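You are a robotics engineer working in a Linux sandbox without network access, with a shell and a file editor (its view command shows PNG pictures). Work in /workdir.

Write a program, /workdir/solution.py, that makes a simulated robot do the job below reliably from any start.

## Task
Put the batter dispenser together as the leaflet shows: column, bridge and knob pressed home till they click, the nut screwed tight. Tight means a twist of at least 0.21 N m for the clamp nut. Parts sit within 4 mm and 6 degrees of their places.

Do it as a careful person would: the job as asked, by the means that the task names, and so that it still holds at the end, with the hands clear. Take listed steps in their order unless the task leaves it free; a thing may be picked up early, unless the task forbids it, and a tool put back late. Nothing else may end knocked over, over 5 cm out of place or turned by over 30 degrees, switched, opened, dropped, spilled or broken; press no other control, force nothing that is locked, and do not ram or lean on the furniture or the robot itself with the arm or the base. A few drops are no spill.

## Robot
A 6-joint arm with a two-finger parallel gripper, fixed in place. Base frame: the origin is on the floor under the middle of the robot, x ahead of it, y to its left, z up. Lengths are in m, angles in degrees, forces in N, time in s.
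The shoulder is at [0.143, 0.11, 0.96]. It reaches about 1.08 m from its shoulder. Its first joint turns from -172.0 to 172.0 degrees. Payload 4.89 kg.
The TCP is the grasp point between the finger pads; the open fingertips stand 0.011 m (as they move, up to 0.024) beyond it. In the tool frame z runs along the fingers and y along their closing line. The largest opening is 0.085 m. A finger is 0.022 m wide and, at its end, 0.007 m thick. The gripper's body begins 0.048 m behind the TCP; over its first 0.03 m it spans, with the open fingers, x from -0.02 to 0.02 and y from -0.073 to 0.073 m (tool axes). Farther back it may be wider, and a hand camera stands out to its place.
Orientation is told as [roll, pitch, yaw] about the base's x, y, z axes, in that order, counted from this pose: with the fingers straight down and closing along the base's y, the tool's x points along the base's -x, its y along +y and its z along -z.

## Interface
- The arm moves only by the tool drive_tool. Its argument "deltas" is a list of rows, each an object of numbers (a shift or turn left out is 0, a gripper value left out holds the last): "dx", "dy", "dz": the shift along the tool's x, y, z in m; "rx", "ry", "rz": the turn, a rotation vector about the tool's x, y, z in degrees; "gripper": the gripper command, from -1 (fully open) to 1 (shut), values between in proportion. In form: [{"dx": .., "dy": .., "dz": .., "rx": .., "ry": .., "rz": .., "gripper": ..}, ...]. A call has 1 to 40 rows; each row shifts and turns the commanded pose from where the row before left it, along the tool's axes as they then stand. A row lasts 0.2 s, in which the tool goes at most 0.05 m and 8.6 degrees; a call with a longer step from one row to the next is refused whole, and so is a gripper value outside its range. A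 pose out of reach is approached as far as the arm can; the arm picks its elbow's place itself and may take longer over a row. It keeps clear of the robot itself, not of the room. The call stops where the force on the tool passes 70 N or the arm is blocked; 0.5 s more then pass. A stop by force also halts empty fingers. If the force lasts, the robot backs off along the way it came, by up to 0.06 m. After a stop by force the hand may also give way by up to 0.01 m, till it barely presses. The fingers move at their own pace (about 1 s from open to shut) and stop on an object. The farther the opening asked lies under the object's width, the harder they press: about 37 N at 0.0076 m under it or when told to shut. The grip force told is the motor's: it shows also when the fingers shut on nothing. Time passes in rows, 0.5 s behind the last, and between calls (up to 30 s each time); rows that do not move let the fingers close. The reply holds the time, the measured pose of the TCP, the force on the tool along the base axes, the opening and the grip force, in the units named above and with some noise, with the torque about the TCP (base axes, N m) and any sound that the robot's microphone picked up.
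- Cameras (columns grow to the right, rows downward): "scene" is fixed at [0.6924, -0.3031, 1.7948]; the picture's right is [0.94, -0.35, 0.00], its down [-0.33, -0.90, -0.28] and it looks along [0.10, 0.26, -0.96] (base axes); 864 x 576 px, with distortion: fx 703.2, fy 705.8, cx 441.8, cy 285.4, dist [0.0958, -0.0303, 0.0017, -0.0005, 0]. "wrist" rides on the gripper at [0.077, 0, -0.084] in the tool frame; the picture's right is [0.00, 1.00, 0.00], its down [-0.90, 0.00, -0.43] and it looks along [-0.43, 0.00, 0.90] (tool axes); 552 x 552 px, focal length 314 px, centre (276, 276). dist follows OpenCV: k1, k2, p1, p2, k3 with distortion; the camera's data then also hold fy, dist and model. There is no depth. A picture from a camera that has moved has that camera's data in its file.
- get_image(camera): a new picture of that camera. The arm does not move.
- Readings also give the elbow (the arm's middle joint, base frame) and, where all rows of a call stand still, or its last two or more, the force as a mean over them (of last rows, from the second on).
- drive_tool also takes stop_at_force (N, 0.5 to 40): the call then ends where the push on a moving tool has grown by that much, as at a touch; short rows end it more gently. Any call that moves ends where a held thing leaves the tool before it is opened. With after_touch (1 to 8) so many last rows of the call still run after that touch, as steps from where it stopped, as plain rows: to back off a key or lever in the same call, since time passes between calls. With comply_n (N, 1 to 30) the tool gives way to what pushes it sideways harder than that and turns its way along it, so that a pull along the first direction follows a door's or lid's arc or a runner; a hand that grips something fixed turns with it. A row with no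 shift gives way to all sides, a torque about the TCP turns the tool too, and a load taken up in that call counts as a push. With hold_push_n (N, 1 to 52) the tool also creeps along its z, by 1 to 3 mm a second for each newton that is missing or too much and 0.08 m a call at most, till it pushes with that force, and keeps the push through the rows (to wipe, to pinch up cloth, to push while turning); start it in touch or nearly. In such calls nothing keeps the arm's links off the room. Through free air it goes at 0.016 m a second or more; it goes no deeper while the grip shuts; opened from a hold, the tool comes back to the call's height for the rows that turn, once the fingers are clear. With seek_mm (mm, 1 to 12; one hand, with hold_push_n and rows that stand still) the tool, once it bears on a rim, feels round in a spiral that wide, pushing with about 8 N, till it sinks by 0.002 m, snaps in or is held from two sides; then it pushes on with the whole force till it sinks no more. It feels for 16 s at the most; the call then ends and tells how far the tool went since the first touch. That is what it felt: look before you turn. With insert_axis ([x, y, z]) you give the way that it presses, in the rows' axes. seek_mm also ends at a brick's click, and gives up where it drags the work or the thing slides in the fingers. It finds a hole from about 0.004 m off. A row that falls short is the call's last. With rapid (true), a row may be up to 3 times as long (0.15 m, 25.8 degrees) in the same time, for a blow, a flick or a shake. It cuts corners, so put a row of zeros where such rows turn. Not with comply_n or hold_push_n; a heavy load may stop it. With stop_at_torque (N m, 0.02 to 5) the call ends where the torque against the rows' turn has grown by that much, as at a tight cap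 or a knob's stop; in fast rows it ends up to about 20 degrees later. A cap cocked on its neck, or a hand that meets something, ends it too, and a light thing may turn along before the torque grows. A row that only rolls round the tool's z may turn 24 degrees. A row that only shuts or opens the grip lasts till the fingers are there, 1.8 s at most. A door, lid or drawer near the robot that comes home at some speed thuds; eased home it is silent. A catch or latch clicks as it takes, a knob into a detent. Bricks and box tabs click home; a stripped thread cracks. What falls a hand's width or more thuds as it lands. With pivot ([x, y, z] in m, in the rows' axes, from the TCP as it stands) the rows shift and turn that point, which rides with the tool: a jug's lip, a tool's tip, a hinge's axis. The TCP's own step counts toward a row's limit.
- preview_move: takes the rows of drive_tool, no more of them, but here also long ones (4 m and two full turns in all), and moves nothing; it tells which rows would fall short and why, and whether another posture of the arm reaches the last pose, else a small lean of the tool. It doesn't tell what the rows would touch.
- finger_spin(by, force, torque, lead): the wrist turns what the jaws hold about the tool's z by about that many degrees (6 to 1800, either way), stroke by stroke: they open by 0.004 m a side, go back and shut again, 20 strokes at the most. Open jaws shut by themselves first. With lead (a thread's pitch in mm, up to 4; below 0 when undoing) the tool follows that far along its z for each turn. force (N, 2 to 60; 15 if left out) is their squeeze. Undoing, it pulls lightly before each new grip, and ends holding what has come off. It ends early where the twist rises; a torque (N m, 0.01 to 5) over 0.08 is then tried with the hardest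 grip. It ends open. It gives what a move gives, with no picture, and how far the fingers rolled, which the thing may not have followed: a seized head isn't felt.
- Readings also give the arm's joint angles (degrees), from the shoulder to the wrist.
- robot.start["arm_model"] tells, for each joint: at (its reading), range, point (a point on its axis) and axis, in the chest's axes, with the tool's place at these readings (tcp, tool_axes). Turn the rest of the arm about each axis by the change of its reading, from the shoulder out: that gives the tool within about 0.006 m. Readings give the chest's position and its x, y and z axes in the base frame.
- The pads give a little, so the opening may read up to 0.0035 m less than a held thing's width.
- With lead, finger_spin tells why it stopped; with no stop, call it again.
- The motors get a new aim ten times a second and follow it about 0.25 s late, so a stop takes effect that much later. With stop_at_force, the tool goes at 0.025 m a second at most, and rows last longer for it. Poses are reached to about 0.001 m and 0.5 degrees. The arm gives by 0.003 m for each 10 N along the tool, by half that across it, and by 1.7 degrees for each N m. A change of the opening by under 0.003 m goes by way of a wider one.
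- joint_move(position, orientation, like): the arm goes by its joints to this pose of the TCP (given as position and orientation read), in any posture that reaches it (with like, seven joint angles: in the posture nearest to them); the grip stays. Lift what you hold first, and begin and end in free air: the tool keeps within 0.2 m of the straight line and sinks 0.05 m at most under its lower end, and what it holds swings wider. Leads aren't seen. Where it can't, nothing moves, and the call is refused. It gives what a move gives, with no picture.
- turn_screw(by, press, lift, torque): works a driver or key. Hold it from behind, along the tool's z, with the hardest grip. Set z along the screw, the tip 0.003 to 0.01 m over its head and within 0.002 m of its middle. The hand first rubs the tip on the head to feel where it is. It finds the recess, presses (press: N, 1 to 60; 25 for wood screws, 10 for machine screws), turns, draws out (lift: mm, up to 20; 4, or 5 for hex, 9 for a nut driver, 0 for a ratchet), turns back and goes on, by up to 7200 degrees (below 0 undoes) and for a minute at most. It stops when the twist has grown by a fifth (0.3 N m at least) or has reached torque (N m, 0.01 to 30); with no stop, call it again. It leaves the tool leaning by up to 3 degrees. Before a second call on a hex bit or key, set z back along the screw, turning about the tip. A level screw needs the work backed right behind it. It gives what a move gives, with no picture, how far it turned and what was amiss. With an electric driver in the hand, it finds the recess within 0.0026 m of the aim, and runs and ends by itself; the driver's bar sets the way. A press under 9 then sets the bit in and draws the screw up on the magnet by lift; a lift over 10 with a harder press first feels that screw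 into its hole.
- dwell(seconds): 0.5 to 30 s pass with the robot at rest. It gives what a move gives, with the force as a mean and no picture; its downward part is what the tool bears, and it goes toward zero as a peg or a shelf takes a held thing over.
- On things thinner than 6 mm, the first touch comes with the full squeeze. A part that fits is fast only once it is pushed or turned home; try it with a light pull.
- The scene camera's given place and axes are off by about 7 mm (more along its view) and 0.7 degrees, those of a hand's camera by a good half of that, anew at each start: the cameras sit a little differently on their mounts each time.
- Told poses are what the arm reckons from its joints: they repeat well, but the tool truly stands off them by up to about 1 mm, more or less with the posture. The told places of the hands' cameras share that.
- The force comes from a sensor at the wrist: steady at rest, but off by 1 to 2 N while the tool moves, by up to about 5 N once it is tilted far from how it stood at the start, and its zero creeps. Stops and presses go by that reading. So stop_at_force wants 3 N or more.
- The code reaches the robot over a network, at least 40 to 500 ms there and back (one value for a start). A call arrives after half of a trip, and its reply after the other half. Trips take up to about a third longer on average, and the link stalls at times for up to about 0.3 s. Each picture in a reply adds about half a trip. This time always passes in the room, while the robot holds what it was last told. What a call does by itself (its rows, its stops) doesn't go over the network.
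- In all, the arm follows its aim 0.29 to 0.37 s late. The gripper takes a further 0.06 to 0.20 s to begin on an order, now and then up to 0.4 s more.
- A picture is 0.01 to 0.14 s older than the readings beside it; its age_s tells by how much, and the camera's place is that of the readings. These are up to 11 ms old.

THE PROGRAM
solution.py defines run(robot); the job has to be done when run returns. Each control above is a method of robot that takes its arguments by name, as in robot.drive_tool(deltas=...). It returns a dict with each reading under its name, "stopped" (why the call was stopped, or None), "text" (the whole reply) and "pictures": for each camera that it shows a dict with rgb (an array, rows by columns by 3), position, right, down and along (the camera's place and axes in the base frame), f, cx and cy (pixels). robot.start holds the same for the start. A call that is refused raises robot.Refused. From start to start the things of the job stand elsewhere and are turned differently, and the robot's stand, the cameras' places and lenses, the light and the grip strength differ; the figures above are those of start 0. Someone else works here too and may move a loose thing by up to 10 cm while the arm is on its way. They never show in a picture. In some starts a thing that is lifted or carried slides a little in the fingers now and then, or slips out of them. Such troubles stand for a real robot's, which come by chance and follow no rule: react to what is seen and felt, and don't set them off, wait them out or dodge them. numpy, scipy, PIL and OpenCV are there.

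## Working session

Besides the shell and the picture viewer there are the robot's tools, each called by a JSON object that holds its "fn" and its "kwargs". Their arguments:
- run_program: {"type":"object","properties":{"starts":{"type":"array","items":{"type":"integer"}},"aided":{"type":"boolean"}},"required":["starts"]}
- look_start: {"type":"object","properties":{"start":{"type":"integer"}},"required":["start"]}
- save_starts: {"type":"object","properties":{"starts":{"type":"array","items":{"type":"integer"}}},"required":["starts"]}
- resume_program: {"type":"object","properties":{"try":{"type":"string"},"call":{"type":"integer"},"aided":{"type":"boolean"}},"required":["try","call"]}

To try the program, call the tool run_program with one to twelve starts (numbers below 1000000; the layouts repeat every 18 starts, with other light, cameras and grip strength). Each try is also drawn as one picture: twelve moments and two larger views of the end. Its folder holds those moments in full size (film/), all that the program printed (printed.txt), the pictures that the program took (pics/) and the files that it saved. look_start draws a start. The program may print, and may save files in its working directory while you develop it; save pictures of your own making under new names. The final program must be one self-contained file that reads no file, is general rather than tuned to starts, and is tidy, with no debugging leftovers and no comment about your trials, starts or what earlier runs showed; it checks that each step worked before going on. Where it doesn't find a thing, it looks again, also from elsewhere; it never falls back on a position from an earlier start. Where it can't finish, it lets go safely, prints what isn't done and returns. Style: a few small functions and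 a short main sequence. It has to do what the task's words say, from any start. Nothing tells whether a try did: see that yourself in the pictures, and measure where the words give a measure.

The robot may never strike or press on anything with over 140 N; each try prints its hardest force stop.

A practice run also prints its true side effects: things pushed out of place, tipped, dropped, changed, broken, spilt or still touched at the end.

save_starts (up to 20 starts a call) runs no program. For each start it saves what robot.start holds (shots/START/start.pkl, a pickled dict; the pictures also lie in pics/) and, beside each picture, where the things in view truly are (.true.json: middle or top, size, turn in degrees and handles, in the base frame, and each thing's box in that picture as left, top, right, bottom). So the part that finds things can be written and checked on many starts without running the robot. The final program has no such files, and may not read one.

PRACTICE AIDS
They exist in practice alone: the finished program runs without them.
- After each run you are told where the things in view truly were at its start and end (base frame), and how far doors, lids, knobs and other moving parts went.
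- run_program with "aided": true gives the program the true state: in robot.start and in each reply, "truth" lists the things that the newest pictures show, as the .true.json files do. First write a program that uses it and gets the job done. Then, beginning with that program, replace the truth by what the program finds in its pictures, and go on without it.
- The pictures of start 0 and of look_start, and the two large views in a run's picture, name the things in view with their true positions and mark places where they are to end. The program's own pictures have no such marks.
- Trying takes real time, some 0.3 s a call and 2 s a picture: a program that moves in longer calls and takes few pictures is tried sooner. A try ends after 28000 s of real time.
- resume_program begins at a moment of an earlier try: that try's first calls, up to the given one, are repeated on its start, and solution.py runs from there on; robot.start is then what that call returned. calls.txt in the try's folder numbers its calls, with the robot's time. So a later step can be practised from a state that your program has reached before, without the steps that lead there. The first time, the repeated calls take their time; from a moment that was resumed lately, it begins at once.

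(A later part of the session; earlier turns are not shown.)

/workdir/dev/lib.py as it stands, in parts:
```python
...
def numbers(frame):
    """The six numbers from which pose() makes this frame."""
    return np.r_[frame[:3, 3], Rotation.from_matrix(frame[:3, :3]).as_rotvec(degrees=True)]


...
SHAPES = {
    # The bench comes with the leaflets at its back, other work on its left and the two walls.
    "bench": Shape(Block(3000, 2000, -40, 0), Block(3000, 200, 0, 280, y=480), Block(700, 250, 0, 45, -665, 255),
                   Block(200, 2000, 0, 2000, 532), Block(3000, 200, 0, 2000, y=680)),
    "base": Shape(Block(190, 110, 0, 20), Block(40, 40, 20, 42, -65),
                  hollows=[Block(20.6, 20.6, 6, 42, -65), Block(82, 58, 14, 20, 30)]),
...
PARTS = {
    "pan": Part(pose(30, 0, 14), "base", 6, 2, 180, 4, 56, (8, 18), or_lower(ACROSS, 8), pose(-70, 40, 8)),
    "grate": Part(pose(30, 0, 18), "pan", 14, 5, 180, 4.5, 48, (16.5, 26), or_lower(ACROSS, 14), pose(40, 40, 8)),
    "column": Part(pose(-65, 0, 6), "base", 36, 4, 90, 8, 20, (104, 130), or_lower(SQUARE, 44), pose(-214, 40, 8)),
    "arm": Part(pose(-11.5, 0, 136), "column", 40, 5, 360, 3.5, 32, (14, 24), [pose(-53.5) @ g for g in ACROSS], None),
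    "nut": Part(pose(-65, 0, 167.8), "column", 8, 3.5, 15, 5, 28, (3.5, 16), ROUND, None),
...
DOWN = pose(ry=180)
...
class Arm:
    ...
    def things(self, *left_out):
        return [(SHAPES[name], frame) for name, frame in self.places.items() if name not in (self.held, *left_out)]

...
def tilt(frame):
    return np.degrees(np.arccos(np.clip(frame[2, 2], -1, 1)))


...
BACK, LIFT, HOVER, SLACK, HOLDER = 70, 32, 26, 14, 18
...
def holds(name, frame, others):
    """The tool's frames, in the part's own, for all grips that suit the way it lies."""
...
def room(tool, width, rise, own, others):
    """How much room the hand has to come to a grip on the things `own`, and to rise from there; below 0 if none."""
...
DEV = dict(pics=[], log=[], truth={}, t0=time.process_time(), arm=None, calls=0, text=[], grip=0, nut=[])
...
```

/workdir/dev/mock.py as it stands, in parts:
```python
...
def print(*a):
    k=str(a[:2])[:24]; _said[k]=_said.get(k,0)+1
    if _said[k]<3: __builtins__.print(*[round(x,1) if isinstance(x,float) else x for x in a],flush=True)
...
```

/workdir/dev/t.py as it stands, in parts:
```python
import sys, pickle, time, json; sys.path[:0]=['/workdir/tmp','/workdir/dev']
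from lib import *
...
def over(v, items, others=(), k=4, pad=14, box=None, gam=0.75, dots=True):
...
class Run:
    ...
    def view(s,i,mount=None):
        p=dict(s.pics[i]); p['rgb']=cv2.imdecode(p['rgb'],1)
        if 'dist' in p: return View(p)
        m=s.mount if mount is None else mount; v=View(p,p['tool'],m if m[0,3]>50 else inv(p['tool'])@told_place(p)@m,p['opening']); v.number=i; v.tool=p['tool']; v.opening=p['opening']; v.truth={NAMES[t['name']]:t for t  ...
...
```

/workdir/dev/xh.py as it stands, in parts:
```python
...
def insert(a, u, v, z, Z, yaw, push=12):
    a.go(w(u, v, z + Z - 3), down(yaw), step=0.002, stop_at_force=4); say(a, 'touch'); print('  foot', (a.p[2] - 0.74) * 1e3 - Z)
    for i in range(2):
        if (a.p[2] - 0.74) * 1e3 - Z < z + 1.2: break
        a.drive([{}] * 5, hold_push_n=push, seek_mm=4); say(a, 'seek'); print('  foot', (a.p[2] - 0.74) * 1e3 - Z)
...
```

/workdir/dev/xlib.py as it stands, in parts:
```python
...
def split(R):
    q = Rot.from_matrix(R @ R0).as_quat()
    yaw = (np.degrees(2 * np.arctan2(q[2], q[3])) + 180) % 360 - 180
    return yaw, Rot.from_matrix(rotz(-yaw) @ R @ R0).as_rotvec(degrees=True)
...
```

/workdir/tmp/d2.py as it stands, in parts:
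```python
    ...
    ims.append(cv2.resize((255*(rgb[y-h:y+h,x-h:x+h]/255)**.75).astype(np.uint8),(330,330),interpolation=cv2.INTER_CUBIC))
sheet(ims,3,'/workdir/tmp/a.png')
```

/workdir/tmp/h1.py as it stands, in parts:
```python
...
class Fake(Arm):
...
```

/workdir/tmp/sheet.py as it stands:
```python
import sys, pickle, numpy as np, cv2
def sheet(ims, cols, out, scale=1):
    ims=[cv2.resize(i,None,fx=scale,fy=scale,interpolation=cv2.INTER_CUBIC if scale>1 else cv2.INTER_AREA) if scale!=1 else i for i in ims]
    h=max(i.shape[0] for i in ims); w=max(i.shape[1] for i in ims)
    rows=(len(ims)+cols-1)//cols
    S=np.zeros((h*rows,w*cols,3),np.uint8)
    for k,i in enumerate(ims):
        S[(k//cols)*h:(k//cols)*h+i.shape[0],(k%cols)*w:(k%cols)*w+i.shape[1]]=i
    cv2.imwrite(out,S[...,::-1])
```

{"fn": "run_program", "kwargs": {"starts": [101,102,103,104,105,106,107,108,109,110,111,113], "aided": true}}

```text
start 101: the program ran to its end; ended at 1809 s after 588 calls; force stops 0; side effects: none; picture: runs/027_start101/film.png
truly, at the start (base frame, m): drip pan middle [0.788, 0.166, 0.757], turned -45.0 degrees; drip grate middle [0.866, 0.088, 0.761], turned -45.0 degrees; ring arm middle [0.593, 0.219, 0.763], turned 140.0 degrees; batter hopper middle [0.956, -0.01, 0.801], turned -45.0 degrees; plunger rod middle [0.728, 0.227, 0.822], turned -45.0 degrees; return spring middle [0.861, -0.14, 0.758], turned -63.0 degrees; stand column middle [0.687, 0.268, 0.833], turned -45.0 degrees; clamp nut middle [0.882, -0.058, 0.756], turned 135.0 degrees; guide bridge middle [0.786, 0.05, 0.759], turned -45.0 degrees; plunger knob middle [1.039, -0.226, 0.755], turned -91.0 degrees
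truly, at the end (base frame, m): drip pan middle [0.954, 0.191, 0.763], turned 135.0 degrees; drip grate middle [0.955, 0.191, 0.771], turned -45.0 degrees; ring arm middle [0.925, 0.22, 0.888], turned -45.0 degrees; batter hopper middle [0.966, 0.179, 0.919], turned -45.0 degrees; plunger rod middle [0.954, 0.191, 0.942], turned -45.0 degrees; return spring middle [0.954, 0.191, 0.951], turned -77.0 degrees; stand column middle [0.887, 0.258, 0.831], turned -45.0 degrees; clamp nut middle [0.887, 0.258, 0.908], turned 116.0 degrees; guide bridge middle [0.954, 0.191, 0.975], turned -45.0 degrees; plunger knob middle [0.954, 0.191, 1.015], turned -93.0 degrees
[302 #100 p33] DROPPED column [685.9 267.6 909.3] None
Trying again: the column slipped out of the fingers.
[925 #310 p67] SCREWED 19 grip 43.8 torques [(33, 161)]
The nut took 0.33 N m.
[1013 #341 p73] DROPPED hopper [929.1 -37.7 876.8] None
Trying again: the hopper doesn't go onto its seat.
[1055 #354 p75] SLID hopper 0.05 0.03 0.29 [ 8.1 -0.3 26.7  0.2  1.7  0.1] err [-4.6  7.5 -1.7] tilt 1/9
[1619 #534 p129] DROPPED knob [1030.9 -224.1  796.0] None
Trying again: the knob slipped out of the fingers.
END pan 0.3/-0/0 grate 0.7/-0/0 column 0.0/-0/0 arm 0.3/-0/0 nut 0.0/0/0 hopper 1.4/-0/0 rod 0.3/0/0 spring 0.3/0/0 bridge 0.6/-0/0 knob 0.3/0/0
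clicks 3 cpu 281 clock 1808.7

start 102: the program ran to its end; ended at 2184 s after 671 calls; force stops 0; side effects: none; picture: runs/027_start102/film.png
truly, at the start (base frame, m): drip pan middle [0.753, 0.06, 0.757], turned -45.0 degrees; drip grate middle [0.831, -0.018, 0.761], turned -45.0 degrees; ring arm middle [0.629, 0.065, 0.77], turned -45.0 degrees; batter hopper middle [0.92, -0.116, 0.801], turned -45.0 degrees; plunger rod middle [0.692, 0.121, 0.822], turned -45.0 degrees; return spring middle [0.932, -0.291, 0.758], turned 108.0 degrees; stand column middle [0.651, 0.162, 0.833], turned -45.0 degrees; clamp nut middle [0.993, -0.317, 0.748], turned -50.0 degrees; guide bridge middle [0.75, -0.056, 0.759], turned -45.0 degrees; plunger knob middle [0.805, -0.217, 0.755], turned 36.0 degrees; draining board middle [0.774, -0.018, 0.755], turned -45.0 degrees; folded yellow t-shirt middle [0.661, 0.421, 0.771], turned -44.0 degrees; folded yellow t-shirt middle [0.665, 0.431, 0.75], turned -46.0 degrees
truly, at the end (base frame, m): drip pan middle [0.92, 0.085, 0.763], turned -45.0 degrees; drip grate middle [0.92, 0.085, 0.771], turned -45.0 degrees; ring arm middle [0.889, 0.114, 0.888], turned -46.0 degrees; batter hopper middle [0.931, 0.072, 0.919], turned -44.0 degrees; plunger rod middle [0.918, 0.084, 0.942], turned -172.0 degrees; return spring middle [0.919, 0.084, 0.951], turned 107.0 degrees; stand column middle [0.852, 0.152, 0.831], turned -46.0 degrees; clamp nut middle [0.852, 0.152, 0.908], turned -67.0 degrees; guide bridge middle [0.918, 0.084, 0.975], turned -45.0 degrees; plunger knob middle [0.918, 0.084, 1.015], turned -107.0 degrees
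Trying again: the arm doesn't go onto its seat.
Trying again: there is no way to grip the nut where it was seen.
[1101 #360 p81] SCREWED 19 grip 33.1 torques [(30, -21)]
The nut took 0.30 N m.
[1184 #390 p87] DROPPED hopper [ 886.0 -140.7  886.6] None
Trying again: the hopper slipped out of the fingers.
[1419 #455 p108] DROPPED rod [689.0 122.3 912.0] None
Trying again: the rod slipped out of the fingers.
[1753 #553 p138] DROPPED bridge [746.9 -51.9 806.8] None
Trying again: the bridge slipped out of the fingers.
Trying again: the bridge slipped out of the fingers.
END pan 1.0/0/0 grate 1.0/0/0 column 0.0/-1/0 arm 0.8/-1/0 nut 0.0/0/0 hopper 0.9/1/0 rod 1.3/0/0 spring 0.7/0/0 bridge 1.4/0/0 knob 1.3/0/0
clicks 3 cpu 1056 clock 2183.2

start 103: the program ran to its end; ended at 1739 s after 566 calls; force stops 0; side effects: none; picture: runs/027_start103/film.png
truly, at the start (base frame, m): drip pan middle [0.788, 0.025, 0.757], turned -45.0 degrees; drip grate middle [0.866, -0.053, 0.761], turned -45.0 degrees; ring arm middle [0.551, 0.09, 0.757], turned 138.0 degrees; batter hopper middle [0.956, -0.151, 0.801], turned -45.0 degrees; plunger rod middle [0.728, 0.086, 0.822], turned -45.0 degrees; return spring middle [0.846, -0.158, 0.766], turned -45.0 degrees; stand column middle [0.687, 0.127, 0.833], turned -45.0 degrees; clamp nut middle [0.795, -0.199, 0.748], turned 108.0 degrees; guide bridge middle [0.786, -0.091, 0.759], turned -45.0 degrees; plunger knob middle [0.925, -0.242, 0.763], turned 135.0 degrees
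truly, at the end (base frame, m): drip pan middle [0.954, 0.049, 0.763], turned -45.0 degrees; drip grate middle [0.954, 0.049, 0.771], turned -45.0 degrees; ring arm middle [0.925, 0.079, 0.888], turned -45.0 degrees; batter hopper middle [0.967, 0.038, 0.919], turned -45.0 degrees; plunger rod middle [0.955, 0.05, 0.942], turned 170.0 degrees; return spring middle [0.954, 0.05, 0.951], turned 1.0 degrees; stand column middle [0.888, 0.117, 0.831], turned -45.0 degrees; clamp nut middle [0.888, 0.117, 0.908], turned 88.0 degrees; guide bridge middle [0.954, 0.05, 0.975], turned -45.0 degrees; plunger knob middle [0.955, 0.05, 1.015], turned 137.0 degrees
[813 #289 p59] SCREWED 19 grip 41.9 torques [(31, 133)]
The nut took 0.31 N m.
[898 #319 p65] DROPPED hopper [ 919.9 -175.6  887.0] None
Trying again: the hopper slipped out of the fingers.
[1132 #384 p86] DROPPED rod [731.8  85.8 913.5] None
Trying again: the rod slipped out of the fingers.
[1466 #483 p116] DROPPED bridge [780.6 -86.6 805.6] None
Trying again: the bridge slipped out of the fingers.
END pan 1.6/-0/0 grate 1.6/-0/0 column 0.0/-0/0 arm 0.9/-0/0 nut 0.0/0/0 hopper 1.4/-0/0 rod 0.3/0/0 spring 1.3/0/0 bridge 1.4/-0/0 knob 0.3/0/0
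clicks 3 cpu 593 clock 1738.8

start 104: the program ran to its end; ended at 2278 s after 658 calls; force stops 0; side effects: none; picture: runs/027_start104/film.png
truly, at the start (base frame, m): drip pan middle [0.718, 0.095, 0.757], turned -45.0 degrees; drip grate middle [0.795, 0.018, 0.761], turned -45.0 degrees; ring arm middle [0.523, 0.145, 0.762], turned -28.0 degrees; batter hopper middle [0.885, -0.08, 0.801], turned -45.0 degrees; plunger rod middle [0.657, 0.156, 0.822], turned -45.0 degrees; return spring middle [0.848, -0.254, 0.758], turned 130.0 degrees; stand column middle [0.616, 0.197, 0.833], turned -45.0 degrees; clamp nut middle [0.624, -0.045, 0.748], turned 59.0 degrees; guide bridge middle [0.715, -0.021, 0.759], turned -45.0 degrees; plunger knob middle [0.763, -0.166, 0.755], turned 31.0 degrees; folded yellow t-shirt middle [0.625, 0.456, 0.771], turned -44.0 degrees; folded yellow t-shirt middle [0.63, 0.466, 0.75], turned -46.0 degrees; draining board middle [0.739, 0.018, 0.755], turned -45.0 degrees; dispenser base middle [0.863, 0.141, 0.761], turned -45.0 degrees; drip needle middle [0.391, 0.571, 0.792], turned 135.0 degrees
truly, at the end (base frame, m): drip pan middle [0.884, 0.121, 0.763], turned -45.0 degrees; drip grate middle [0.885, 0.121, 0.771], turned -45.0 degrees; ring arm middle [0.854, 0.15, 0.888], turned -45.0 degrees; batter hopper middle [0.895, 0.108, 0.919], turned -46.0 degrees; plunger rod middle [0.882, 0.121, 0.942], turned 175.0 degrees; return spring middle [0.882, 0.122, 0.951], turned 131.0 degrees; stand column middle [0.817, 0.187, 0.831], turned -45.0 degrees; clamp nut middle [0.817, 0.187, 0.908], turned 38.0 degrees; guide bridge middle [0.705, -0.046, 0.757], turned 15.0 degrees; plunger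 knob middle [0.763, -0.166, 0.755], turned 31.0 degrees; dispenser base middle [0.863, 0.141, 0.761], turned -45.0 degrees; draining board middle [0.739, 0.018, 0.755], turned -45.0 degrees; folded yellow t-shirt middle [0.625, 0.456, 0.771], turned -44.0 degrees; folded yellow t-shirt middle [0.63, 0.466, 0.75], turned -46.0 degrees
[334 #98 p34] DROPPED grate [724.2  82.6 816.4] None
Trying again: the grate slipped out of the fingers.
[967 #338 p77] SCREWED 19 grip 34.2 torques [(35, 84)]
The nut took 0.35 N m.
[1119 #399 p92] DROPPED rod [658.8 156.9 913.5] None
Trying again: the rod slipped out of the fingers.
Trying again: the bridge slipped out of the fingers.
Trying again: there is no way to grip the bridge where it was seen.
Trying again: there is no way to grip the bridge where it was seen.
Not done: CPU cap. Still loose: bridge, knob.
END pan 1.0/-0/0 grate 1.1/-0/0 column 0.0/-0/0 arm 1.2/-0/0 nut 0.0/0/0 hopper 2.3/-1/0 rod 2.6/0/0 spring 3.1/0/0 bridge 327.2/60/20 knob 405.2/0/0
clicks 1 cpu 1501 clock 2277.3

start 105: the program ran to its end; ended at 1779 s after 600 calls; force stops 0; side effects: none; picture: runs/027_start105/film.png
truly, at the start (base frame, m): drip pan middle [0.753, -0.011, 0.757], turned -45.0 degrees; drip grate middle [0.831, -0.088, 0.761], turned -45.0 degrees; ring arm middle [0.548, 0.035, 0.763], turned -68.0 degrees; batter hopper middle [0.92, -0.187, 0.801], turned -45.0 degrees; plunger rod middle [0.692, 0.05, 0.822], turned -45.0 degrees; return spring middle [0.801, -0.265, 0.758], turned -91.0 degrees; stand column middle [0.651, 0.091, 0.833], turned -45.0 degrees; clamp nut middle [0.683, -0.163, 0.748], turned -32.0 degrees; guide bridge middle [0.75, -0.127, 0.759], turned -45.0 degrees; plunger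 knob middle [0.85, -0.315, 0.755], turned -136.0 degrees; drip needle middle [0.426, 0.465, 0.792], turned 135.0 degrees; drip needle middle [0.387, 0.504, 0.792], turned 135.0 degrees; coffee flask middle [0.525, 0.494, 0.776], turned -45.0 degrees; folded yellow t-shirt middle [0.661, 0.35, 0.771], turned -44.0 degrees; folded yellow t-shirt middle [0.665, 0.36, 0.75], turned -46.0 degrees; cork funnel middle [0.456, 0.548, 0.748], turned 135.0 degrees
truly, at the end (base frame, m): drip pan middle [0.919, 0.014, 0.763], turned -44.0 degrees; drip grate middle [0.919, 0.013, 0.771], turned -45.0 degrees; ring arm middle [0.89, 0.044, 0.888], turned -45.0 degrees; batter hopper middle [0.933, 0.001, 0.919], turned -45.0 degrees; plunger rod middle [0.92, 0.013, 0.942], turned -165.0 degrees; return spring middle [0.921, 0.012, 0.951], turned -91.0 degrees; stand column middle [0.852, 0.081, 0.831], turned -45.0 degrees; clamp nut middle [0.852, 0.081, 0.908], turned -53.0 degrees; guide bridge middle [0.92, 0.013, 0.975], turned -45.0 degrees; plunger knob middle [0.92, 0.013, 1.015], turned 94.0 degrees
[305 #103 p33] DROPPED column [651.2  91.2 908.4] None
Trying again: the column slipped out of the fingers.
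Trying again: the arm slipped out of the fingers.
[1052 #358 p79] SCREWED 19 grip 24.7 torques [(35, -8)]
The nut took 0.35 N m.
[1387 #483 p112] DROPPED bridge [ 748.5 -125.0  811.8] None
Trying again: the bridge slipped out of the fingers.
[1609 #548 p133] DROPPED knob [ 852.0 -316.7  794.4] None
Trying again: the knob slipped out of the fingers.
END pan 0.7/1/0 grate 1.4/-0/0 column 0.0/-0/0 arm 0.6/-0/0 nut 0.0/0/0 hopper 1.0/-0/0 rod 1.3/0/0 spring 2.7/0/0 bridge 1.4/-0/0 knob 1.3/0/0
clicks 3 cpu 438 clock 1778.6

start 106: the program ran to its end; ended at 1755 s after 580 calls; force stops 0; side effects: none; picture: runs/027_start106/film.png
truly, at the start (base frame, m): drip pan middle [0.682, -0.011, 0.757], turned -45.0 degrees; drip grate middle [0.76, -0.088, 0.761], turned -45.0 degrees; ring arm middle [0.48, 0.131, 0.756], turned 138.0 degrees; batter hopper middle [0.85, -0.187, 0.801], turned -45.0 degrees; plunger rod middle [0.622, 0.05, 0.822], turned -45.0 degrees; return spring middle [0.73, -0.277, 0.758], turned 89.0 degrees; stand column middle [0.581, 0.091, 0.833], turned -45.0 degrees; clamp nut middle [0.687, -0.237, 0.748], turned 82.0 degrees; guide bridge middle [0.68, -0.127, 0.759], turned -45.0 degrees; plunger knob middle [0.942, -0.3, 0.755], turned -134.0 degrees; draining board middle [0.704, -0.088, 0.755], turned -45.0 degrees; dispenser base middle [0.827, 0.035, 0.761], turned -45.0 degrees
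truly, at the end (base frame, m): drip pan middle [0.849, 0.014, 0.763], turned -45.0 degrees; drip grate middle [0.85, 0.014, 0.771], turned -45.0 degrees; ring arm middle [0.819, 0.044, 0.888], turned -45.0 degrees; batter hopper middle [0.86, 0.002, 0.919], turned -46.0 degrees; plunger rod middle [0.848, 0.015, 0.942], turned -48.0 degrees; return spring middle [0.848, 0.015, 0.951], turned 89.0 degrees; stand column middle [0.782, 0.081, 0.831], turned -45.0 degrees; clamp nut middle [0.782, 0.081, 0.908], turned 61.0 degrees; guide bridge middle [0.848, 0.015, 0.975], turned -45.0 degrees; plunger knob middle [0.848, 0.015, 1.015], turned -131.0 degrees
[346 #97 p34] DROPPED grate [727.4 -48.1 810.8] None
Trying again: the grate slipped out of the fingers.
[1023 #338 p77] SCREWED 19 grip 38.0 torques [(35, 106)]
The nut took 0.35 N m.
[1361 #463 p110] DROPPED bridge [ 680.8 -126.4  816.8] None
Trying again: the bridge slipped out of the fingers.
[1586 #528 p131] DROPPED knob [ 941.4 -299.3  796.4] None
Trying again: the knob slipped out of the fingers.
END pan 0.6/0/0 grate 1.3/0/0 column 0.0/0/0 arm 1.2/0/0 nut 0.0/0/0 hopper 2.0/-1/0 rod 1.7/0/0 spring 1.7/0/0 bridge 1.8/0/0 knob 1.7/0/0
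clicks 3 cpu 838 clock 1754.1

start 107: the program ran to its end; ended at 2829 s after 832 calls; force stops 0; side effects: none; picture: runs/027_start107/film.png
truly, at the start (base frame, m): drip pan middle [0.788, 0.166, 0.757], turned -45.0 degrees; drip grate middle [0.866, 0.088, 0.761], turned -45.0 degrees; ring arm middle [0.665, 0.171, 0.77], turned -45.0 degrees; batter hopper middle [0.956, -0.01, 0.801], turned -45.0 degrees; plunger rod middle [0.728, 0.227, 0.822], turned -45.0 degrees; return spring middle [0.764, -0.028, 0.758], turned 70.0 degrees; stand column middle [0.687, 0.268, 0.833], turned -45.0 degrees; clamp nut middle [0.864, -0.128, 0.748], turned 163.0 degrees; guide bridge middle [0.786, 0.05, 0.759], turned -45.0 degrees; plunger knob middle [0.952, -0.208, 0.755], turned -23.0 degrees
truly, at the end (base frame, m): drip pan middle [0.954, 0.192, 0.763], turned -45.0 degrees; drip grate middle [0.955, 0.192, 0.771], turned -45.0 degrees; ring arm middle [0.926, 0.221, 0.888], turned -45.0 degrees; batter hopper middle [0.968, 0.18, 0.919], turned -44.0 degrees; plunger rod middle [0.955, 0.193, 0.942], turned 111.0 degrees; return spring middle [0.955, 0.193, 0.951], turned 100.0 degrees; stand column middle [0.887, 0.258, 0.831], turned -44.0 degrees; clamp nut middle [0.887, 0.258, 0.908], turned 58.0 degrees; guide bridge middle [0.955, 0.192, 0.975], turned -45.0 degrees; plunger knob middle [1.108, -0.126, 0.755], turned 27.0 degrees; draining board middle [0.81, 0.088, 0.755], turned -45.0 degrees; dispenser base middle [0.933, 0.212, 0.761], turned -45.0 degrees; folded yellow t-shirt middle [0.696, 0.527, 0.771], turned -44.0 degrees; folded yellow t-shirt middle [0.7, 0.537, 0.75], turned -46.0 degrees
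[197 #70 p24] DROPPED grate [865.2  89.7 811.8] None
Trying again: the grate slipped out of the fingers.
[399 #135 p45] DROPPED column [686.6 267.9 909.2] None
Trying again: the column slipped out of the fingers.
[537 #172 p58] SLID column 0.41 0.42 0.74 [ 1.2  0.0 21.1  0.1  0.1 -0.0] err [-0.1 -0.0 -0.7] tilt 0/1
[944 #345 p80] SCREWED 19 grip 34.4 torques [(31, 103)]
The nut took 0.31 N m.
[1102 #407 p95] DROPPED rod [732.7 227.5 900.5] None
[1114 #410 p96] SLID rod 0.4 0.48 0.67 [-12.4   0.4  19.2  -0.2  -0.0  -0.1] err [-0.8 -0.4 -5.1] tilt 0/0
Trying again: the knob slipped out of the fingers.
Trying again: there is no place to look from.
Trying again: there is no place to look from.
Trying again: there is no way to grip the knob where it was seen.
Trying again: there is no way to grip the knob where it was seen.
Trying again: there is no way to grip the knob where it was seen.
Trying again: there is no place to look from.
Trying again: the knob isn't where it was seen.
Trying again: there is no way to grip the knob where it was seen.
Not done: the knob can't be brought to its seat. Still loose: knob.
END pan 1.0/-0/0 grate 0.9/-0/0 column 0.0/1/0 arm 1.1/-0/0 nut 0.0/0/0 hopper 1.6/1/0 rod 1.8/0/0 spring 1.8/0/0 bridge 1.0/-0/0 knob 437.9/0/90
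clicks 2 cpu 1348 clock 2829.3

start 108: the program ran to its end; ended at 2583 s after 743 calls; force stops 0; side effects: none; picture: runs/027_start108/film.png
truly, at the start (base frame, m): drip pan middle [0.682, -0.011, 0.757], turned -45.0 degrees; drip grate middle [0.76, -0.088, 0.761], turned -45.0 degrees; ring arm middle [0.552, -0.036, 0.772], turned 143.0 degrees; batter hopper middle [0.85, -0.187, 0.801], turned -45.0 degrees; plunger rod middle [0.622, 0.05, 0.822], turned -45.0 degrees; return spring middle [0.722, -0.285, 0.758], turned -42.0 degrees; stand column middle [0.581, 0.091, 0.833], turned -45.0 degrees; clamp nut middle [0.984, -0.278, 0.748], turned 8.0 degrees; guide bridge middle [0.68, -0.127, 0.759], turned -45.0 degrees; plunger knob middle [0.928, -0.354, 0.755], turned -45.0 degrees; draining board middle [0.704, -0.088, 0.755], turned -45.0 degrees; dispenser base middle [0.827, 0.035, 0.761], turned -45.0 degrees
truly, at the end (base frame, m): drip pan middle [0.849, 0.014, 0.763], turned -45.0 degrees; drip grate middle [0.849, 0.014, 0.771], turned -45.0 degrees; ring arm middle [0.819, 0.043, 0.888], turned -46.0 degrees; batter hopper middle [0.86, 0.001, 0.919], turned -46.0 degrees; plunger rod middle [0.848, 0.014, 0.942], turned -45.0 degrees; return spring middle [0.504, 0.178, 0.75], turned -91.0 degrees; stand column middle [0.782, 0.081, 0.831], turned -46.0 degrees; clamp nut middle [0.782, 0.081, 0.908], turned -18.0 degrees; guide bridge middle [0.68, -0.127, 0.759], turned -45.0 degrees; plunger knob middle [0.928, -0.354, 0.755], turned -45.0 degrees; folded yellow t-shirt middle [0.59, 0.35, 0.771], turned -44.0 degrees; folded yellow t-shirt middle [0.594, 0.36, 0.75], turned -46.0 degrees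; draining board middle [0.704, -0.088, 0.755], turned -45.0 degrees; drip needle middle [0.356, 0.465, 0.792], turned 135.0 degrees; coffee flask middle [0.454, 0.494, 0.776], turned -45.0 degrees; dispenser base middle [0.827, 0.035, 0.761], turned -45.0 degrees
[219 #70 p24] DROPPED grate [760.6 -88.8 809.7] None
Trying again: the grate slipped out of the fingers.
[930 #317 p67] SCREWED 19 grip 24.3 torques [(32, 29)]
The nut took 0.32 N m.
[1012 #347 p73] DROPPED hopper [ 848.3 -131.9  885.8] None
Trying again: the hopper slipped out of the fingers.
Trying again: the spring slipped out of the fingers.
Trying again: there is no way to grip the spring where it was seen.
Trying again: there is no way to grip the spring where it was seen.
Trying again: there is no way to grip the spring where it was seen.
Trying again: there is no way to grip the spring where it was seen.
Trying again: the fingers missed the spring.
Trying again: there is no way to grip the spring where it was seen.
Trying again: the fingers missed the spring.
Not done: the spring can't be brought to its seat. Still loose: spring, bridge, knob.
END pan 0.2/0/0 grate 0.2/0/0 column 0.0/-1/0 arm 0.8/-1/0 nut 0.0/0/0 hopper 1.9/-1/0 rod 1.2/0/0 spring 431.8/0/90 bridge 308.0/0/0 knob 457.3/0/0
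clicks 1 cpu 1250 clock 2582.7

start 109: the program ran to its end; ended at 2383 s after 735 calls; force stops 0; side effects: none; picture: runs/027_start109/film.png
truly, at the start (base frame, m): drip pan middle [0.753, 0.131, 0.757], turned -45.0 degrees; drip grate middle [0.831, 0.053, 0.761], turned -45.0 degrees; ring arm middle [0.562, 0.297, 0.752], turned 104.0 degrees; batter hopper middle [0.92, -0.045, 0.801], turned -45.0 degrees; plunger rod middle [0.692, 0.192, 0.822], turned -45.0 degrees; return spring middle [0.701, -0.03, 0.758], turned 107.0 degrees; stand column middle [0.651, 0.233, 0.833], turned -45.0 degrees; clamp nut middle [1.066, -0.156, 0.748], turned 60.0 degrees; guide bridge middle [0.75, 0.015, 0.759], turned -45.0 degrees; plunger knob middle [0.733, -0.067, 0.755], turned -141.0 degrees; draining board middle [0.774, 0.053, 0.755], turned -45.0 degrees; dispenser base middle [0.898, 0.177, 0.761], turned -45.0 degrees
truly, at the end (base frame, m): drip pan middle [0.919, 0.156, 0.763], turned -45.0 degrees; drip grate middle [0.919, 0.157, 0.771], turned -45.0 degrees; ring arm middle [0.89, 0.185, 0.888], turned -45.0 degrees; batter hopper middle [0.931, 0.144, 0.919], turned -45.0 degrees; plunger rod middle [0.919, 0.156, 0.942], turned -47.0 degrees; return spring middle [0.918, 0.155, 0.951], turned 17.0 degrees; stand column middle [0.852, 0.223, 0.831], turned -45.0 degrees; clamp nut middle [0.852, 0.223, 0.908], turned 39.0 degrees; guide bridge middle [0.919, 0.156, 0.975], turned -45.0 degrees; plunger knob middle [0.919, 0.156, 1.015], turned 88.0 degrees
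[280 #67 p25] DROPPED pan [722.7 126.6 808.5] None
Trying again: the pan slipped out of the fingers.
[1035 #347 p77] SCREWED 19 grip 29.9 torques [(36, 84)]
The nut took 0.36 N m.
Trying again: the hopper slipped out of the fingers.
[1341 #443 p104] DROPPED rod [690.1 191.7 912.1] None
Trying again: the rod slipped out of the fingers.
[1683 #547 p134] DROPPED bridge [747.0  18.8 803.4] None
Trying again: the bridge slipped out of the fingers.
Trying again: the bridge slipped out of the fingers.
Trying again: the bridge slipped out of the fingers.
Trying again: the knob slipped out of the fingers.
END pan 0.3/-0/0 grate 1.1/-0/0 column 0.0/-0/0 arm 0.3/-0/0 nut 0.0/0/0 hopper 1.4/-0/0 rod 0.3/0/0 spring 1.7/0/0 bridge 0.6/-0/0 knob 0.3/0/0
clicks 3 cpu 1101 clock 2382.9

start 110: the program ran to its end; ended at 2402 s after 553 calls; force stops 0; side effects: bd nut on the floor; picture: runs/027_start110/film.png
truly, at the start (base frame, m): drip pan middle [0.753, -0.011, 0.757], turned -45.0 degrees; drip grate middle [0.831, -0.088, 0.761], turned -45.0 degrees; ring arm middle [0.589, 0.004, 0.77], turned 150.0 degrees; batter hopper middle [0.92, -0.187, 0.801], turned -45.0 degrees; plunger rod middle [0.692, 0.05, 0.822], turned -45.0 degrees; return spring middle [0.691, -0.162, 0.758], turned 107.0 degrees; stand column middle [0.651, 0.091, 0.833], turned -45.0 degrees; clamp nut middle [0.752, -0.217, 0.748], turned -44.0 degrees; guide bridge middle [0.75, -0.127, 0.759], turned -45.0 degrees; plunger knob middle [0.817, -0.293, 0.755], turned 157.0 degrees; draining board middle [0.774, -0.088, 0.755], turned -45.0 degrees
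truly, at the end (base frame, m): drip pan middle [0.918, 0.014, 0.763], turned -45.0 degrees; drip grate middle [0.918, 0.014, 0.771], turned -45.0 degrees; ring arm middle [0.89, 0.044, 0.887], turned -45.0 degrees; batter hopper middle [0.92, -0.187, 0.801], turned -45.0 degrees; plunger rod middle [0.692, 0.05, 0.822], turned -45.0 degrees; return spring middle [0.691, -0.162, 0.758], turned 107.0 degrees; stand column middle [0.852, 0.081, 0.831], turned -45.0 degrees; guide bridge middle [0.75, -0.127, 0.759], turned -45.0 degrees; plunger knob middle [0.817, -0.293, 0.755], turned 157.0 degrees; draining board middle [0.774, -0.088, 0.755], turned -45.0 degrees; dispenser base middle [0.898, 0.035, 0.761], turned -45.0 degrees
[137 #39 p15] DROPPED pan [752.8  -9.9 796.2] None
Trying again: the pan slipped out of the fingers.
[477 #128 p45] DROPPED grate [830.7 -87.8 817.0] None
Trying again: the grate slipped out of the fingers.
Trying again: the nut slipped out of the fingers.
Trying again: the nut isn't where it was seen.
Trying again: the nut isn't where it was seen.
Trying again: there is no way to grip the nut where it was seen.
Trying again: the nut isn't where it was seen.
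Trying again: there is no way to grip the nut where it was seen.
Not done: CPU cap. Still loose: nut, hopper, rod, spring, bridge, knob.
END pan 1.4/-0/0 grate 1.4/-0/0 column 0.0/-0/0 arm 1.2/-0/2 nut 1006.5/0/0 hopper 222.9/-0/0 rod 259.6/0/0 spring 347.0/0/0 bridge 308.3/-0/0 knob 415.2/0/0
clicks 1 cpu 1536 clock 2401.7

start 111: the program ran to its end; ended at 1533 s after 547 calls; force stops 0; side effects: none; picture: runs/027_start111/film.png
truly, at the start (base frame, m): drip pan middle [0.788, -0.046, 0.757], turned -45.0 degrees; drip grate middle [0.866, -0.124, 0.761], turned -45.0 degrees; ring arm middle [0.64, -0.044, 0.77], turned -19.0 degrees; batter hopper middle [0.956, -0.222, 0.801], turned -45.0 degrees; plunger rod middle [0.728, 0.015, 0.822], turned -45.0 degrees; stand column middle [0.687, 0.056, 0.833], turned -45.0 degrees; guide bridge middle [0.786, -0.162, 0.759], turned -45.0 degrees; plunger knob middle [0.693, -0.171, 0.755], turned 98.0 degrees; drip needle middle [0.462, 0.429, 0.792], turned 135.0 degrees; drip needle middle [0.422, 0.469, 0.792], turned 135.0 degrees; coffee flask middle [0.56, 0.458, 0.776], turned -45.0 degrees; folded yellow t-shirt middle [0.696, 0.315, 0.771], turned -44.0 degrees; cork funnel middle [0.491, 0.513, 0.748], turned 135.0 degrees; folded yellow t-shirt middle [0.7, 0.325, 0.75], turned -46.0 degrees; grounds cup middle [0.622, 0.52, 0.774], turned -45.0 degrees
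truly, at the end (base frame, m): drip pan middle [0.954, -0.022, 0.763], turned -45.0 degrees; drip grate middle [0.954, -0.021, 0.771], turned -45.0 degrees; ring arm middle [0.925, 0.008, 0.888], turned -45.0 degrees; batter hopper middle [0.966, -0.033, 0.919], turned -45.0 degrees; plunger rod middle [0.954, -0.021, 0.942], turned 173.0 degrees; return spring middle [0.955, -0.02, 0.951], turned 125.0 degrees; stand column middle [0.887, 0.046, 0.831], turned -45.0 degrees; clamp nut middle [0.887, 0.046, 0.908], turned 13.0 degrees; guide bridge middle [0.954, -0.02, 0.975], turned -45.0 degrees; plunger knob middle [0.954, -0.021, 1.015], turned -22.0 degrees
[147 #39 p15] DROPPED pan [788.0 -45.1 804.2] None
Trying again: the pan slipped out of the fingers.
[432 #135 p45] DROPPED column [686.2  56.8 894.4] None
[441 #138 p46] SLID column 0.26 0.29 0.7 [-1.9  0.1 21.2  0.1  1.8 -0.0] err [-0.0  0.2 -3.2] tilt 2/0
[901 #327 p68] SCREWED 21 grip 25.5 torques [(30, 58)]
The nut took 0.30 N m.
[1082 #394 p83] DROPPED rod [731.1  13.5 914.7] None
Trying again: the rod slipped out of the fingers.
END pan 1.1/-0/0 grate 0.4/-0/0 column 0.0/-0/0 arm 0.3/-0/0 nut 0.0/0/0 hopper 1.4/-0/0 rod 0.4/0/0 spring 1.1/0/0 bridge 1.1/-0/0 knob 0.4/0/0
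clicks 3 cpu 310 clock 1532.7

start 113: the program ran to its end; ended at 1634 s after 555 calls; force stops 0; side effects: none; picture: runs/027_start113/film.png
truly, at the start (base frame, m): drip pan middle [0.612, 0.06, 0.757], turned -45.0 degrees; drip grate middle [0.689, -0.018, 0.761], turned -45.0 degrees; ring arm middle [0.573, 0.21, 0.752], turned -40.0 degrees; batter hopper middle [0.779, -0.116, 0.801], turned -45.0 degrees; plunger rod middle [0.551, 0.121, 0.822], turned -45.0 degrees; return spring middle [0.69, -0.251, 0.758], turned -55.0 degrees; stand column middle [0.51, 0.162, 0.833], turned -45.0 degrees; clamp nut middle [0.706, -0.164, 0.756], turned 135.0 degrees; guide bridge middle [0.609, -0.056, 0.759], turned -45.0 degrees; plunger knob middle [0.51, -0.065, 0.755], turned -138.0 degrees; draining board middle [0.633, -0.018, 0.755], turned -45.0 degrees; dispenser base middle [0.757, 0.106, 0.761], turned -45.0 degrees; folded yellow t-shirt middle [0.519, 0.421, 0.771], turned -44.0 degrees; folded yellow t-shirt middle [0.524, 0.431, 0.75], turned -46.0 degrees
truly, at the end (base frame, m): drip pan middle [0.778, 0.085, 0.763], turned -45.0 degrees; drip grate middle [0.779, 0.084, 0.771], turned -44.0 degrees; ring arm middle [0.748, 0.114, 0.888], turned -45.0 degrees; batter hopper middle [0.79, 0.072, 0.919], turned -45.0 degrees; plunger rod middle [0.777, 0.084, 0.942], turned -34.0 degrees; return spring middle [0.778, 0.084, 0.951], turned -55.0 degrees; stand column middle [0.711, 0.152, 0.831], turned -45.0 degrees; clamp nut middle [0.711, 0.152, 0.908], turned 113.0 degrees; guide bridge middle [0.777, 0.085, 0.975], turned -45.0 degrees; plunger knob middle [0.777, 0.084, 1.015], turned -135.0 degrees
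[286 #101 p33] DROPPED column [509.8 162.1 908.9] None
Trying again: the column slipped out of the fingers.
[888 #313 p67] SCREWED 19 grip 31.1 torques [(32, 159)]
The nut took 0.32 N m.
[967 #343 p73] DROPPED hopper [777.9 -60.9 885.8] None
Trying again: the hopper slipped out of the fingers.
[1368 #472 p112] DROPPED bridge [608.8 -55.6 815.4] None
Trying again: the bridge slipped out of the fingers.
END pan 0.3/-0/0 grate 1.2/1/0 column 0.0/-0/0 arm 1.0/-0/0 nut 0.0/0/0 hopper 1.2/-0/0 rod 1.7/0/0 spring 1.1/0/0 bridge 1.4/-0/0 knob 1.7/0/0
clicks 3 cpu 601 clock 1633.8
```

```bash
cd /workdir
for s in 102 104 107 108 109 110; do echo "== $s"; grep -B5 "TROUBLE the [a-z]* slipped" runs/027_start$s/log.txt | grep -E " grip | load |DROPPED|TROUBLE|HEARD|held|SLID" | cut -c1-110 | tail -12; done | grep -v "^--" | head -70
```

```text
== 102
[1189 #391 p87] TROUBLE the hopper slipped out of the fingers
[1419 #455 p108] grip rod 12 32.9 [-0.1 -0.4 -0.8  0.0  0.1  0.1] lean 13.92 
[1419 #455 p108] DROPPED rod [689.0 122.3 912.0] None
[1423 #456 p108] TROUBLE the rod slipped out of the fingers
[1753 #553 p138] grip bridge 26 32.8 [ 0.2  0.2 -0.2  0.0  0.0  0.2] lean 14.0 
[1753 #553 p138] DROPPED bridge [746.9 -51.9 806.8] None
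[1757 #554 p138] TROUBLE the bridge slipped out of the fingers
[1902 #587 p150] grip bridge 26 32.6 [ 0.7  0.3  0.2 -0.0  0.2  0.4] lean 13.8 
[1905 #588 p150] load bridge 0.7
[1909 #589 p150] HEARD thud -> 1
[1909 #589 p150] STOP stopped in row 13: the held thing left the tool; the commanded pose is now the measured 
[1909 #589 p150] TROUBLE the bridge slipped out of the fingers
== 104
[334 #98 p34] grip grate 48 33.0 [-0.2 -0.4 -0.1 -0.3  0.3 -0.0] lean 0.42 
[334 #98 p34] DROPPED grate [724.2  82.6 816.4] None
[339 #99 p34] TROUBLE the grate slipped out of the fingers
[1119 #399 p92] grip rod 12 33.8 [ 0.3  0.8 -0.0  0.0 -0.0 -0.4] lean 7.0 
[1119 #399 p92] DROPPED rod [658.8 156.9 913.5] None
[1123 #400 p92] TROUBLE the rod slipped out of the fingers
[1426 #497 p122] grip bridge 26 33.4 [ 0.7 -0.0 -0.2  0.1 -0.1  0.2] lean 0.14 
[1428 #498 p122] load bridge 1.2
[1432 #499 p122] HEARD thud -> 1
[1432 #499 p122] STOP stopped in row 11: the held thing left the tool; the commanded pose is now the measured 
[1432 #499 p122] TROUBLE the bridge slipped out of the fingers
== 107
[197 #70 p24] grip grate 48 34.2 [-0.2  0.3  0.2 -0.0 -0.0 -0.2] lean 7.0 
[197 #70 p24] DROPPED grate [865.2  89.7 811.8] None
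[201 #71 p24] TROUBLE the grate slipped out of the fingers
[399 #135 p45] grip column 20 34.7 [ 0.1 -0.6  0.2  0.4 -0.2  0.4] lean 0.45 
[399 #135 p45] DROPPED column [686.6 267.9 909.2] None
[403 #136 p45] TROUBLE the column slipped out of the fingers
[1347 #504 p123] grip knob 30 34.6 [ 0.0  0.4 -0.0 -0.1 -0.1  0.1] lean 21.1 
[1350 #505 p123] load knob 1.2
[1355 #506 p123] HEARD thud -> 2
[1355 #506 p123] STOP stopped in row 20: the held thing left the tool; the commanded pose is now the measured 
[1355 #506 p123] TROUBLE the knob slipped out of the fingers
== 108
[219 #70 p24] grip grate 48 25.4 [-0.5 -0.4 -0.1  0.1  0.0  0.0] lean 0.1 
[219 #70 p24] DROPPED grate [760.6 -88.8 809.7] None
[224 #71 p24] TROUBLE the grate slipped out of the fingers
[1012 #347 p73] grip hopper 4 21.8 [ 0.1 -0.4 -0.0 -0.0  0.2  0.0] lean 0.2 
[1012 #347 p73] DROPPED hopper [ 848.3 -131.9  885.8] None
[1017 #348 p73] TROUBLE the hopper slipped out of the fingers
[1334 #444 p103] grip spring 19 25.0 [-0.1 -0.2  0.2  0.2 -0.6  0.0] lean 0.63 
[1337 #445 p103] load spring 0.7
[1343 #446 p103] HEARD thud -> 1
[1343 #446 p103] STOP stopped in row 23: the held thing left the tool; the commanded pose is now the measured 
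[1343 #446 p103] TROUBLE the spring slipped out of the fingers
== 109
[1832 #583 p146] STOP stopped in row 7: the held thing left the tool; the commanded pose is now the measured o
[1832 #583 p146] TROUBLE the bridge slipped out of the fingers
[1973 #616 p158] grip bridge 26 30.3 [-0.3  0.1  0.1  0.2  0.3 -0.0] lean 13.7 
[1976 #617 p158] load bridge 1.4
[1981 #618 p158] HEARD thud -> 1
[1981 #618 p158] STOP stopped in row 17: the held thing left the tool; the commanded pose is now the measured 
[1981 #618 p158] TROUBLE the bridge slipped out of the fingers
[2203 #682 p179] grip knob 30 29.6 [-0.1 -0.1  0.6 -0.1  0.2 -0.5] lean 14.2 
[2206 #683 p179] load knob 1.6
[2212 #684 p179] HEARD thud -> 2
[2212 #684 p179] STOP stopped in row 22: the held thing left the tool; the commanded pose is now the measured 
[2212 #684 p179] TROUBLE the knob slipped out of the fingers
== 110
[137 #39 p15] grip pan 56 43.0 [-0.1 -0.5  0.2  0.3  0.1  0.3] lean 0.32 
[137 #39 p15] DROPPED pan [752.8  -9.9 796.2] None
[141 #40 p15] TROUBLE the pan slipped out of the fingers
[477 #128 p45] grip grate 48 42.7 [ 0.0  0.1  0.2 -0.0  0.1  0.1] lean 0.1 
[477 #128 p45] DROPPED grate [830.7 -87.8 817.0] None
[482 #129 p45] TROUBLE the grate slipped out of the fingers
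[839 #257 p84] grip nut 28 44.2 [ 0.2 -0.4  0.2  0.3  0.1 -0.1] lean 0.32 
```

```bash
cd /workdir; f(){ awk "/$2/{p=1} p" runs/027_start$1/log.txt | grep -E "$3" | cut -c1-135 | head -$4; }; echo 104; f 104 "TROUBLE the bridge slipped" "seen bridge|TROUBLE" 8; echo 107; f 107 "TROUBLE the knob slipped" "seen knob|TROUBLE" 9;  echo 108; f 108 "TROUBLE the spring slipped" "seen spring" 12; echo 102; f 102 "grip arm" "arm|nut|TROUBLE" 26
```

```text
104
[1432 #499 p122] TROUBLE the bridge slipped out of the fingers
[1456 #509 p126] seen bridge 0.69 of29  err [ 0.3 -0.1 -1.1] tilt 20/20
[1521 #524 p132] seen bridge 0.78 of55  err [ 0.2  0.1 -1.0] tilt 19/20
[1521 #524 p132] TROUBLE there is no way to grip the bridge where it was seen
[1572 #534 p136] seen bridge 0.29 of31  err [-137.0  399.9   -7.9] tilt 0/20
[1621 #542 p140] seen bridge 0.63 of37  err [-50.0 398.8   0.4] tilt 50/20
[1691 #557 p146] seen bridge 0.27 of47  err [-73.6 240.8   0.1] tilt 180/20
[1741 #565 p150] seen bridge 0.54 of31  err [-1.8  2.0  6.9] tilt 165/20
107
[1355 #506 p123] TROUBLE the knob slipped out of the fingers
[1376 #516 p127] seen knob 0.0 0.00  err [-161.7  109.9  301.1] tilt 1/90
[1393 #524 p131] seen knob 0.7 of39  err [-146.5  311.1  258.2] tilt 35/90
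[1446 #539 p137] seen knob 0.69 of41  err [-201.6  345.5   16.2] tilt 98/90
[1503 #549 p141] seen knob 0.61 of71  err [-49.2 382.2   6.7] tilt 14/90
[1534 #550 p141] TROUBLE there is no place to look from
[1560 #560 p145] seen knob 0.74 of36  err [-149.3  312.8  254.3] tilt 36/90
[1606 #575 p151] seen knob 0.56 of41  err [-204.5  341.2   20.4] tilt 90/90
[1661 #585 p155] seen knob 0.74 of71  err [-44.9 362.8  10.1] tilt 15/90
108
[1367 #456 p107] seen spring 0.66 of28  err [ 3.9  1.9 -5.4] tilt 80/90
[1433 #472 p113] seen spring 0.46 of55  err [-1.2 -0.6 -1.2] tilt 90/90
[1487 #482 p117] seen spring 0.51 of27  err [-177.1  296.8   -1.3] tilt 90/90
[1552 #497 p123] seen spring 0.55 of47  err [-224.4  157.4    6.0] tilt 83/90
[1601 #507 p127] seen spring 0.48 of47  err [-227.8  138.6    6.8] tilt 90/90
[1653 #517 p131] seen spring 0.57 of47  err [-221.1  145.6    6.7] tilt 90/90
[1707 #527 p135] seen spring 0.48 of27  err [-177.8  295.7   -1.3] tilt 90/90
[1770 #542 p141] seen spring 0.16 of47  err [-214.1  273.6    7.5] tilt 0/90
[1812 #550 p145] seen spring 0.54 of27  err [ 0.4  0.4 -1.3] tilt 90/90
[1861 #560 p149] seen spring 0.52 of55  err [-0.9 -0.4 -1.1] tilt 90/90
[1920 #570 p153] seen spring 0.51 of27  err [-176.1  298.4   -1.3] tilt 90/90
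[1982 #585 p159] seen spring 0.5 of47  err [-222.9  158.9    6.7] tilt 83/90
102
[514 #159 p52] grip arm 32 32.9 [ 0.1 -0.1 -0.3 -0.1  0.0 -0.3] lean 0.67 
[517 #160 p52] load arm 2.7
[523 #162 p53] held arm 0.53 0.79 0.8 [-0.4  0.0 -0.6 -0.4  0.3  0.3] err [ 0.4 -0.2  0.8] tilt 1/1
[531 #165 p53] touch arm [ 0.1 -0.2 23.0] F [ 0.0 -0.6 -1.8] M [ 0.0 -9.0  0.0] o 32 stop
[534 #166 p53] push arm [ 0.4 -0.6 12.0] F [ 0.5 -0.5 -2.2] M [  1.0 -14.0  -5.0] o 32 stop
[541 #167 p53] seek arm [ 0.6 -0.5 10.5] F [-2.3 -1.3 -0.9] M [-8.0 -7.0 -4.0] o 32 stop
[543 #168 p53] push arm [ 0.8 -0.3  9.4] F [-0.6 -0.5 -2.1] M [  2.0 -18.0  -1.0] o 32 stop
[545 #169 p53] seek arm [ 0.7 -0.3  9.2] F [-1.5  0.0  0.5] M [ -7.0 -11.0   1.0] o 32 stop
[549 #170 p53] TROUBLE the arm doesn't go onto its seat
[556 #172 p54] held arm 0.54 0.88 0.8 [-0.2 -0.1  0.5 -0.1  3.6 -0.0] err [-0.6 -0.3  0.5] tilt 3/4
[564 #175 p54] touch arm [ 0.4  0.1 -0.3] F [-0.6  0.1  0.6] M [  5.0 -24.0   2.0] o 32 stop
[600 #187 p58] seen arm 0.91 0.91/0.92 [-0.3 -0.1 -0.2  0.0  0.0 -0.3] err [-0.6 -0.3  0.5] tilt 0/0
[600 #187 p58] sits arm [-399.3   52.4 -135.2] -135.21 44.74
[608 #190 p59] there arm 0.7 [ 0.0 -0.0]
[613 #193 p60] there arm 0.54 [1.0 0.0]
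[617 #195 p60] grip arm 32 33.1 [-0.1  0.2 -0.4  0.0  0.2 -0.2] lean 0.2 
[621 #196 p60] load arm 2.7
[628 #198 p61] held arm 0.76 0.81 0.82 [-0.3 -0.1 -0.2  0.0  0.1  0.1] err [-0.3  0.1  0.7] tilt 0/0
[638 #201 p61] touch arm [-0.4 -0.7  1.0] F [-0.5 -0.1 -1.8] M [ 6.0 -3.0  1.0] o 32 stop
[656 #208 p63] seen arm 0.89 0.73/0.89 [-1.0 -0.7 -1.2 -0.3  1.4 -0.6] err [-0.2  0.4 -0.5] tilt 1/2
[656 #208 p63] sits arm [-0.9  0.1 -1.2] 0.5 0.64
[683 #218 p67] seen nut 0.41 0.41/0.20 [ 7.5 -6.2  0.0  0.0  0.0  0.0] err [-99.1 228.0   8.7] tilt 0/0
[683 #218 p67] sits nut [  41.9 -241.7 -158.8] -158.85 0.0
[683 #218 p67] TROUBLE there is no way to grip the nut where it was seen
[738 #228 p71] seen nut 0.6 of9  err [-0.7  1.0  0.7] tilt 0/0
[772 #238 p75] seen nut 0.73 0.73/0.73 [ 0.4 -0.3 -0.1  0.0  0.0  0.0] err [-0.4  0.7  0.6] tilt 0/0
```

```bash
cd /workdir; cat > tmp/v2.py <<'E'
# v2.py RUN:name:k ... k-th near 'seen' entry (negative from the end), full picture
import sys; sys.path.insert(0,'/workdir/dev')
from t import *
ims=[]
for a in sys.argv[1:]:
    r,name,p=a.split(':'); R=Run(r); e=[e for e in R.log if e['kind']=='seen' and e['name']==name and e['pics'][-1]==int(p)][-1]
    v=R.view(e['pics'][0]); im=over(v,[(SHAPES[name],e['frame'])],[],k=420,box=(0,0,552,552)); cv2.putText(im,a,(4,14),0,0.5,(0,255,255),1); ims.append(im)
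sheet(ims,4,'/workdir/tmp/a.png')
E
echo ok
```

```text
ok
```

```bash
cd /workdir; cat > tmp/p4.py <<'E'
import sys; sys.path.insert(0,'/workdir/tmp')
from h1 import *
def load(x):
    r,name,p=x.split(':'); R=Run(r); e=[e for e in R.log if e['kind']=='seen' and e['name']==name and e['pics'][-1]==int(p)][-1]
    a=Fake(e); a.places[name]=e['frame']; DEV['arm']=a; return a,name
if __name__=='__main__':
  for x in sys.argv[1:]:
    a,name=load(x); f=a.places[name]; oth=a.things(name); H=list(holds(name,f,oth)); w=PARTS[name].width
    rs=[(round(tilt(f@h@DOWN)),round(float(room(f@h,w,LIFT,[(SHAPES[name],f)],oth)),1)) for h in H]
    print(x,numbers(inv(a.places['board'])@f),'axis',f[:3,2],len(H),sorted(set(r for r in rs if r[1]>0)))
E
python tmp/p4.py 27_104:bridge:132 27_108:spring:113 27_108:spring:149; python tmp/v2.py 27_104:bridge:132 27_108:spring:113 27_107:knob:137 27_102:nut:67
```

```text
27_104:bridge:132 [ 25.18 -68.99   7.45 -10.02 -17.66  57.93] axis [-0.23  0.24  0.94] 34 []
27_108:spring:113 [ 51.14 115.47   9.23  71.26  67.99 -71.26] axis [-0.74 -0.67  0.00] 22 []
27_108:spring:149 [ 51.27 115.79   9.33  71.26  67.99 -71.26] axis [-0.74 -0.67  0.00] 24 []
```

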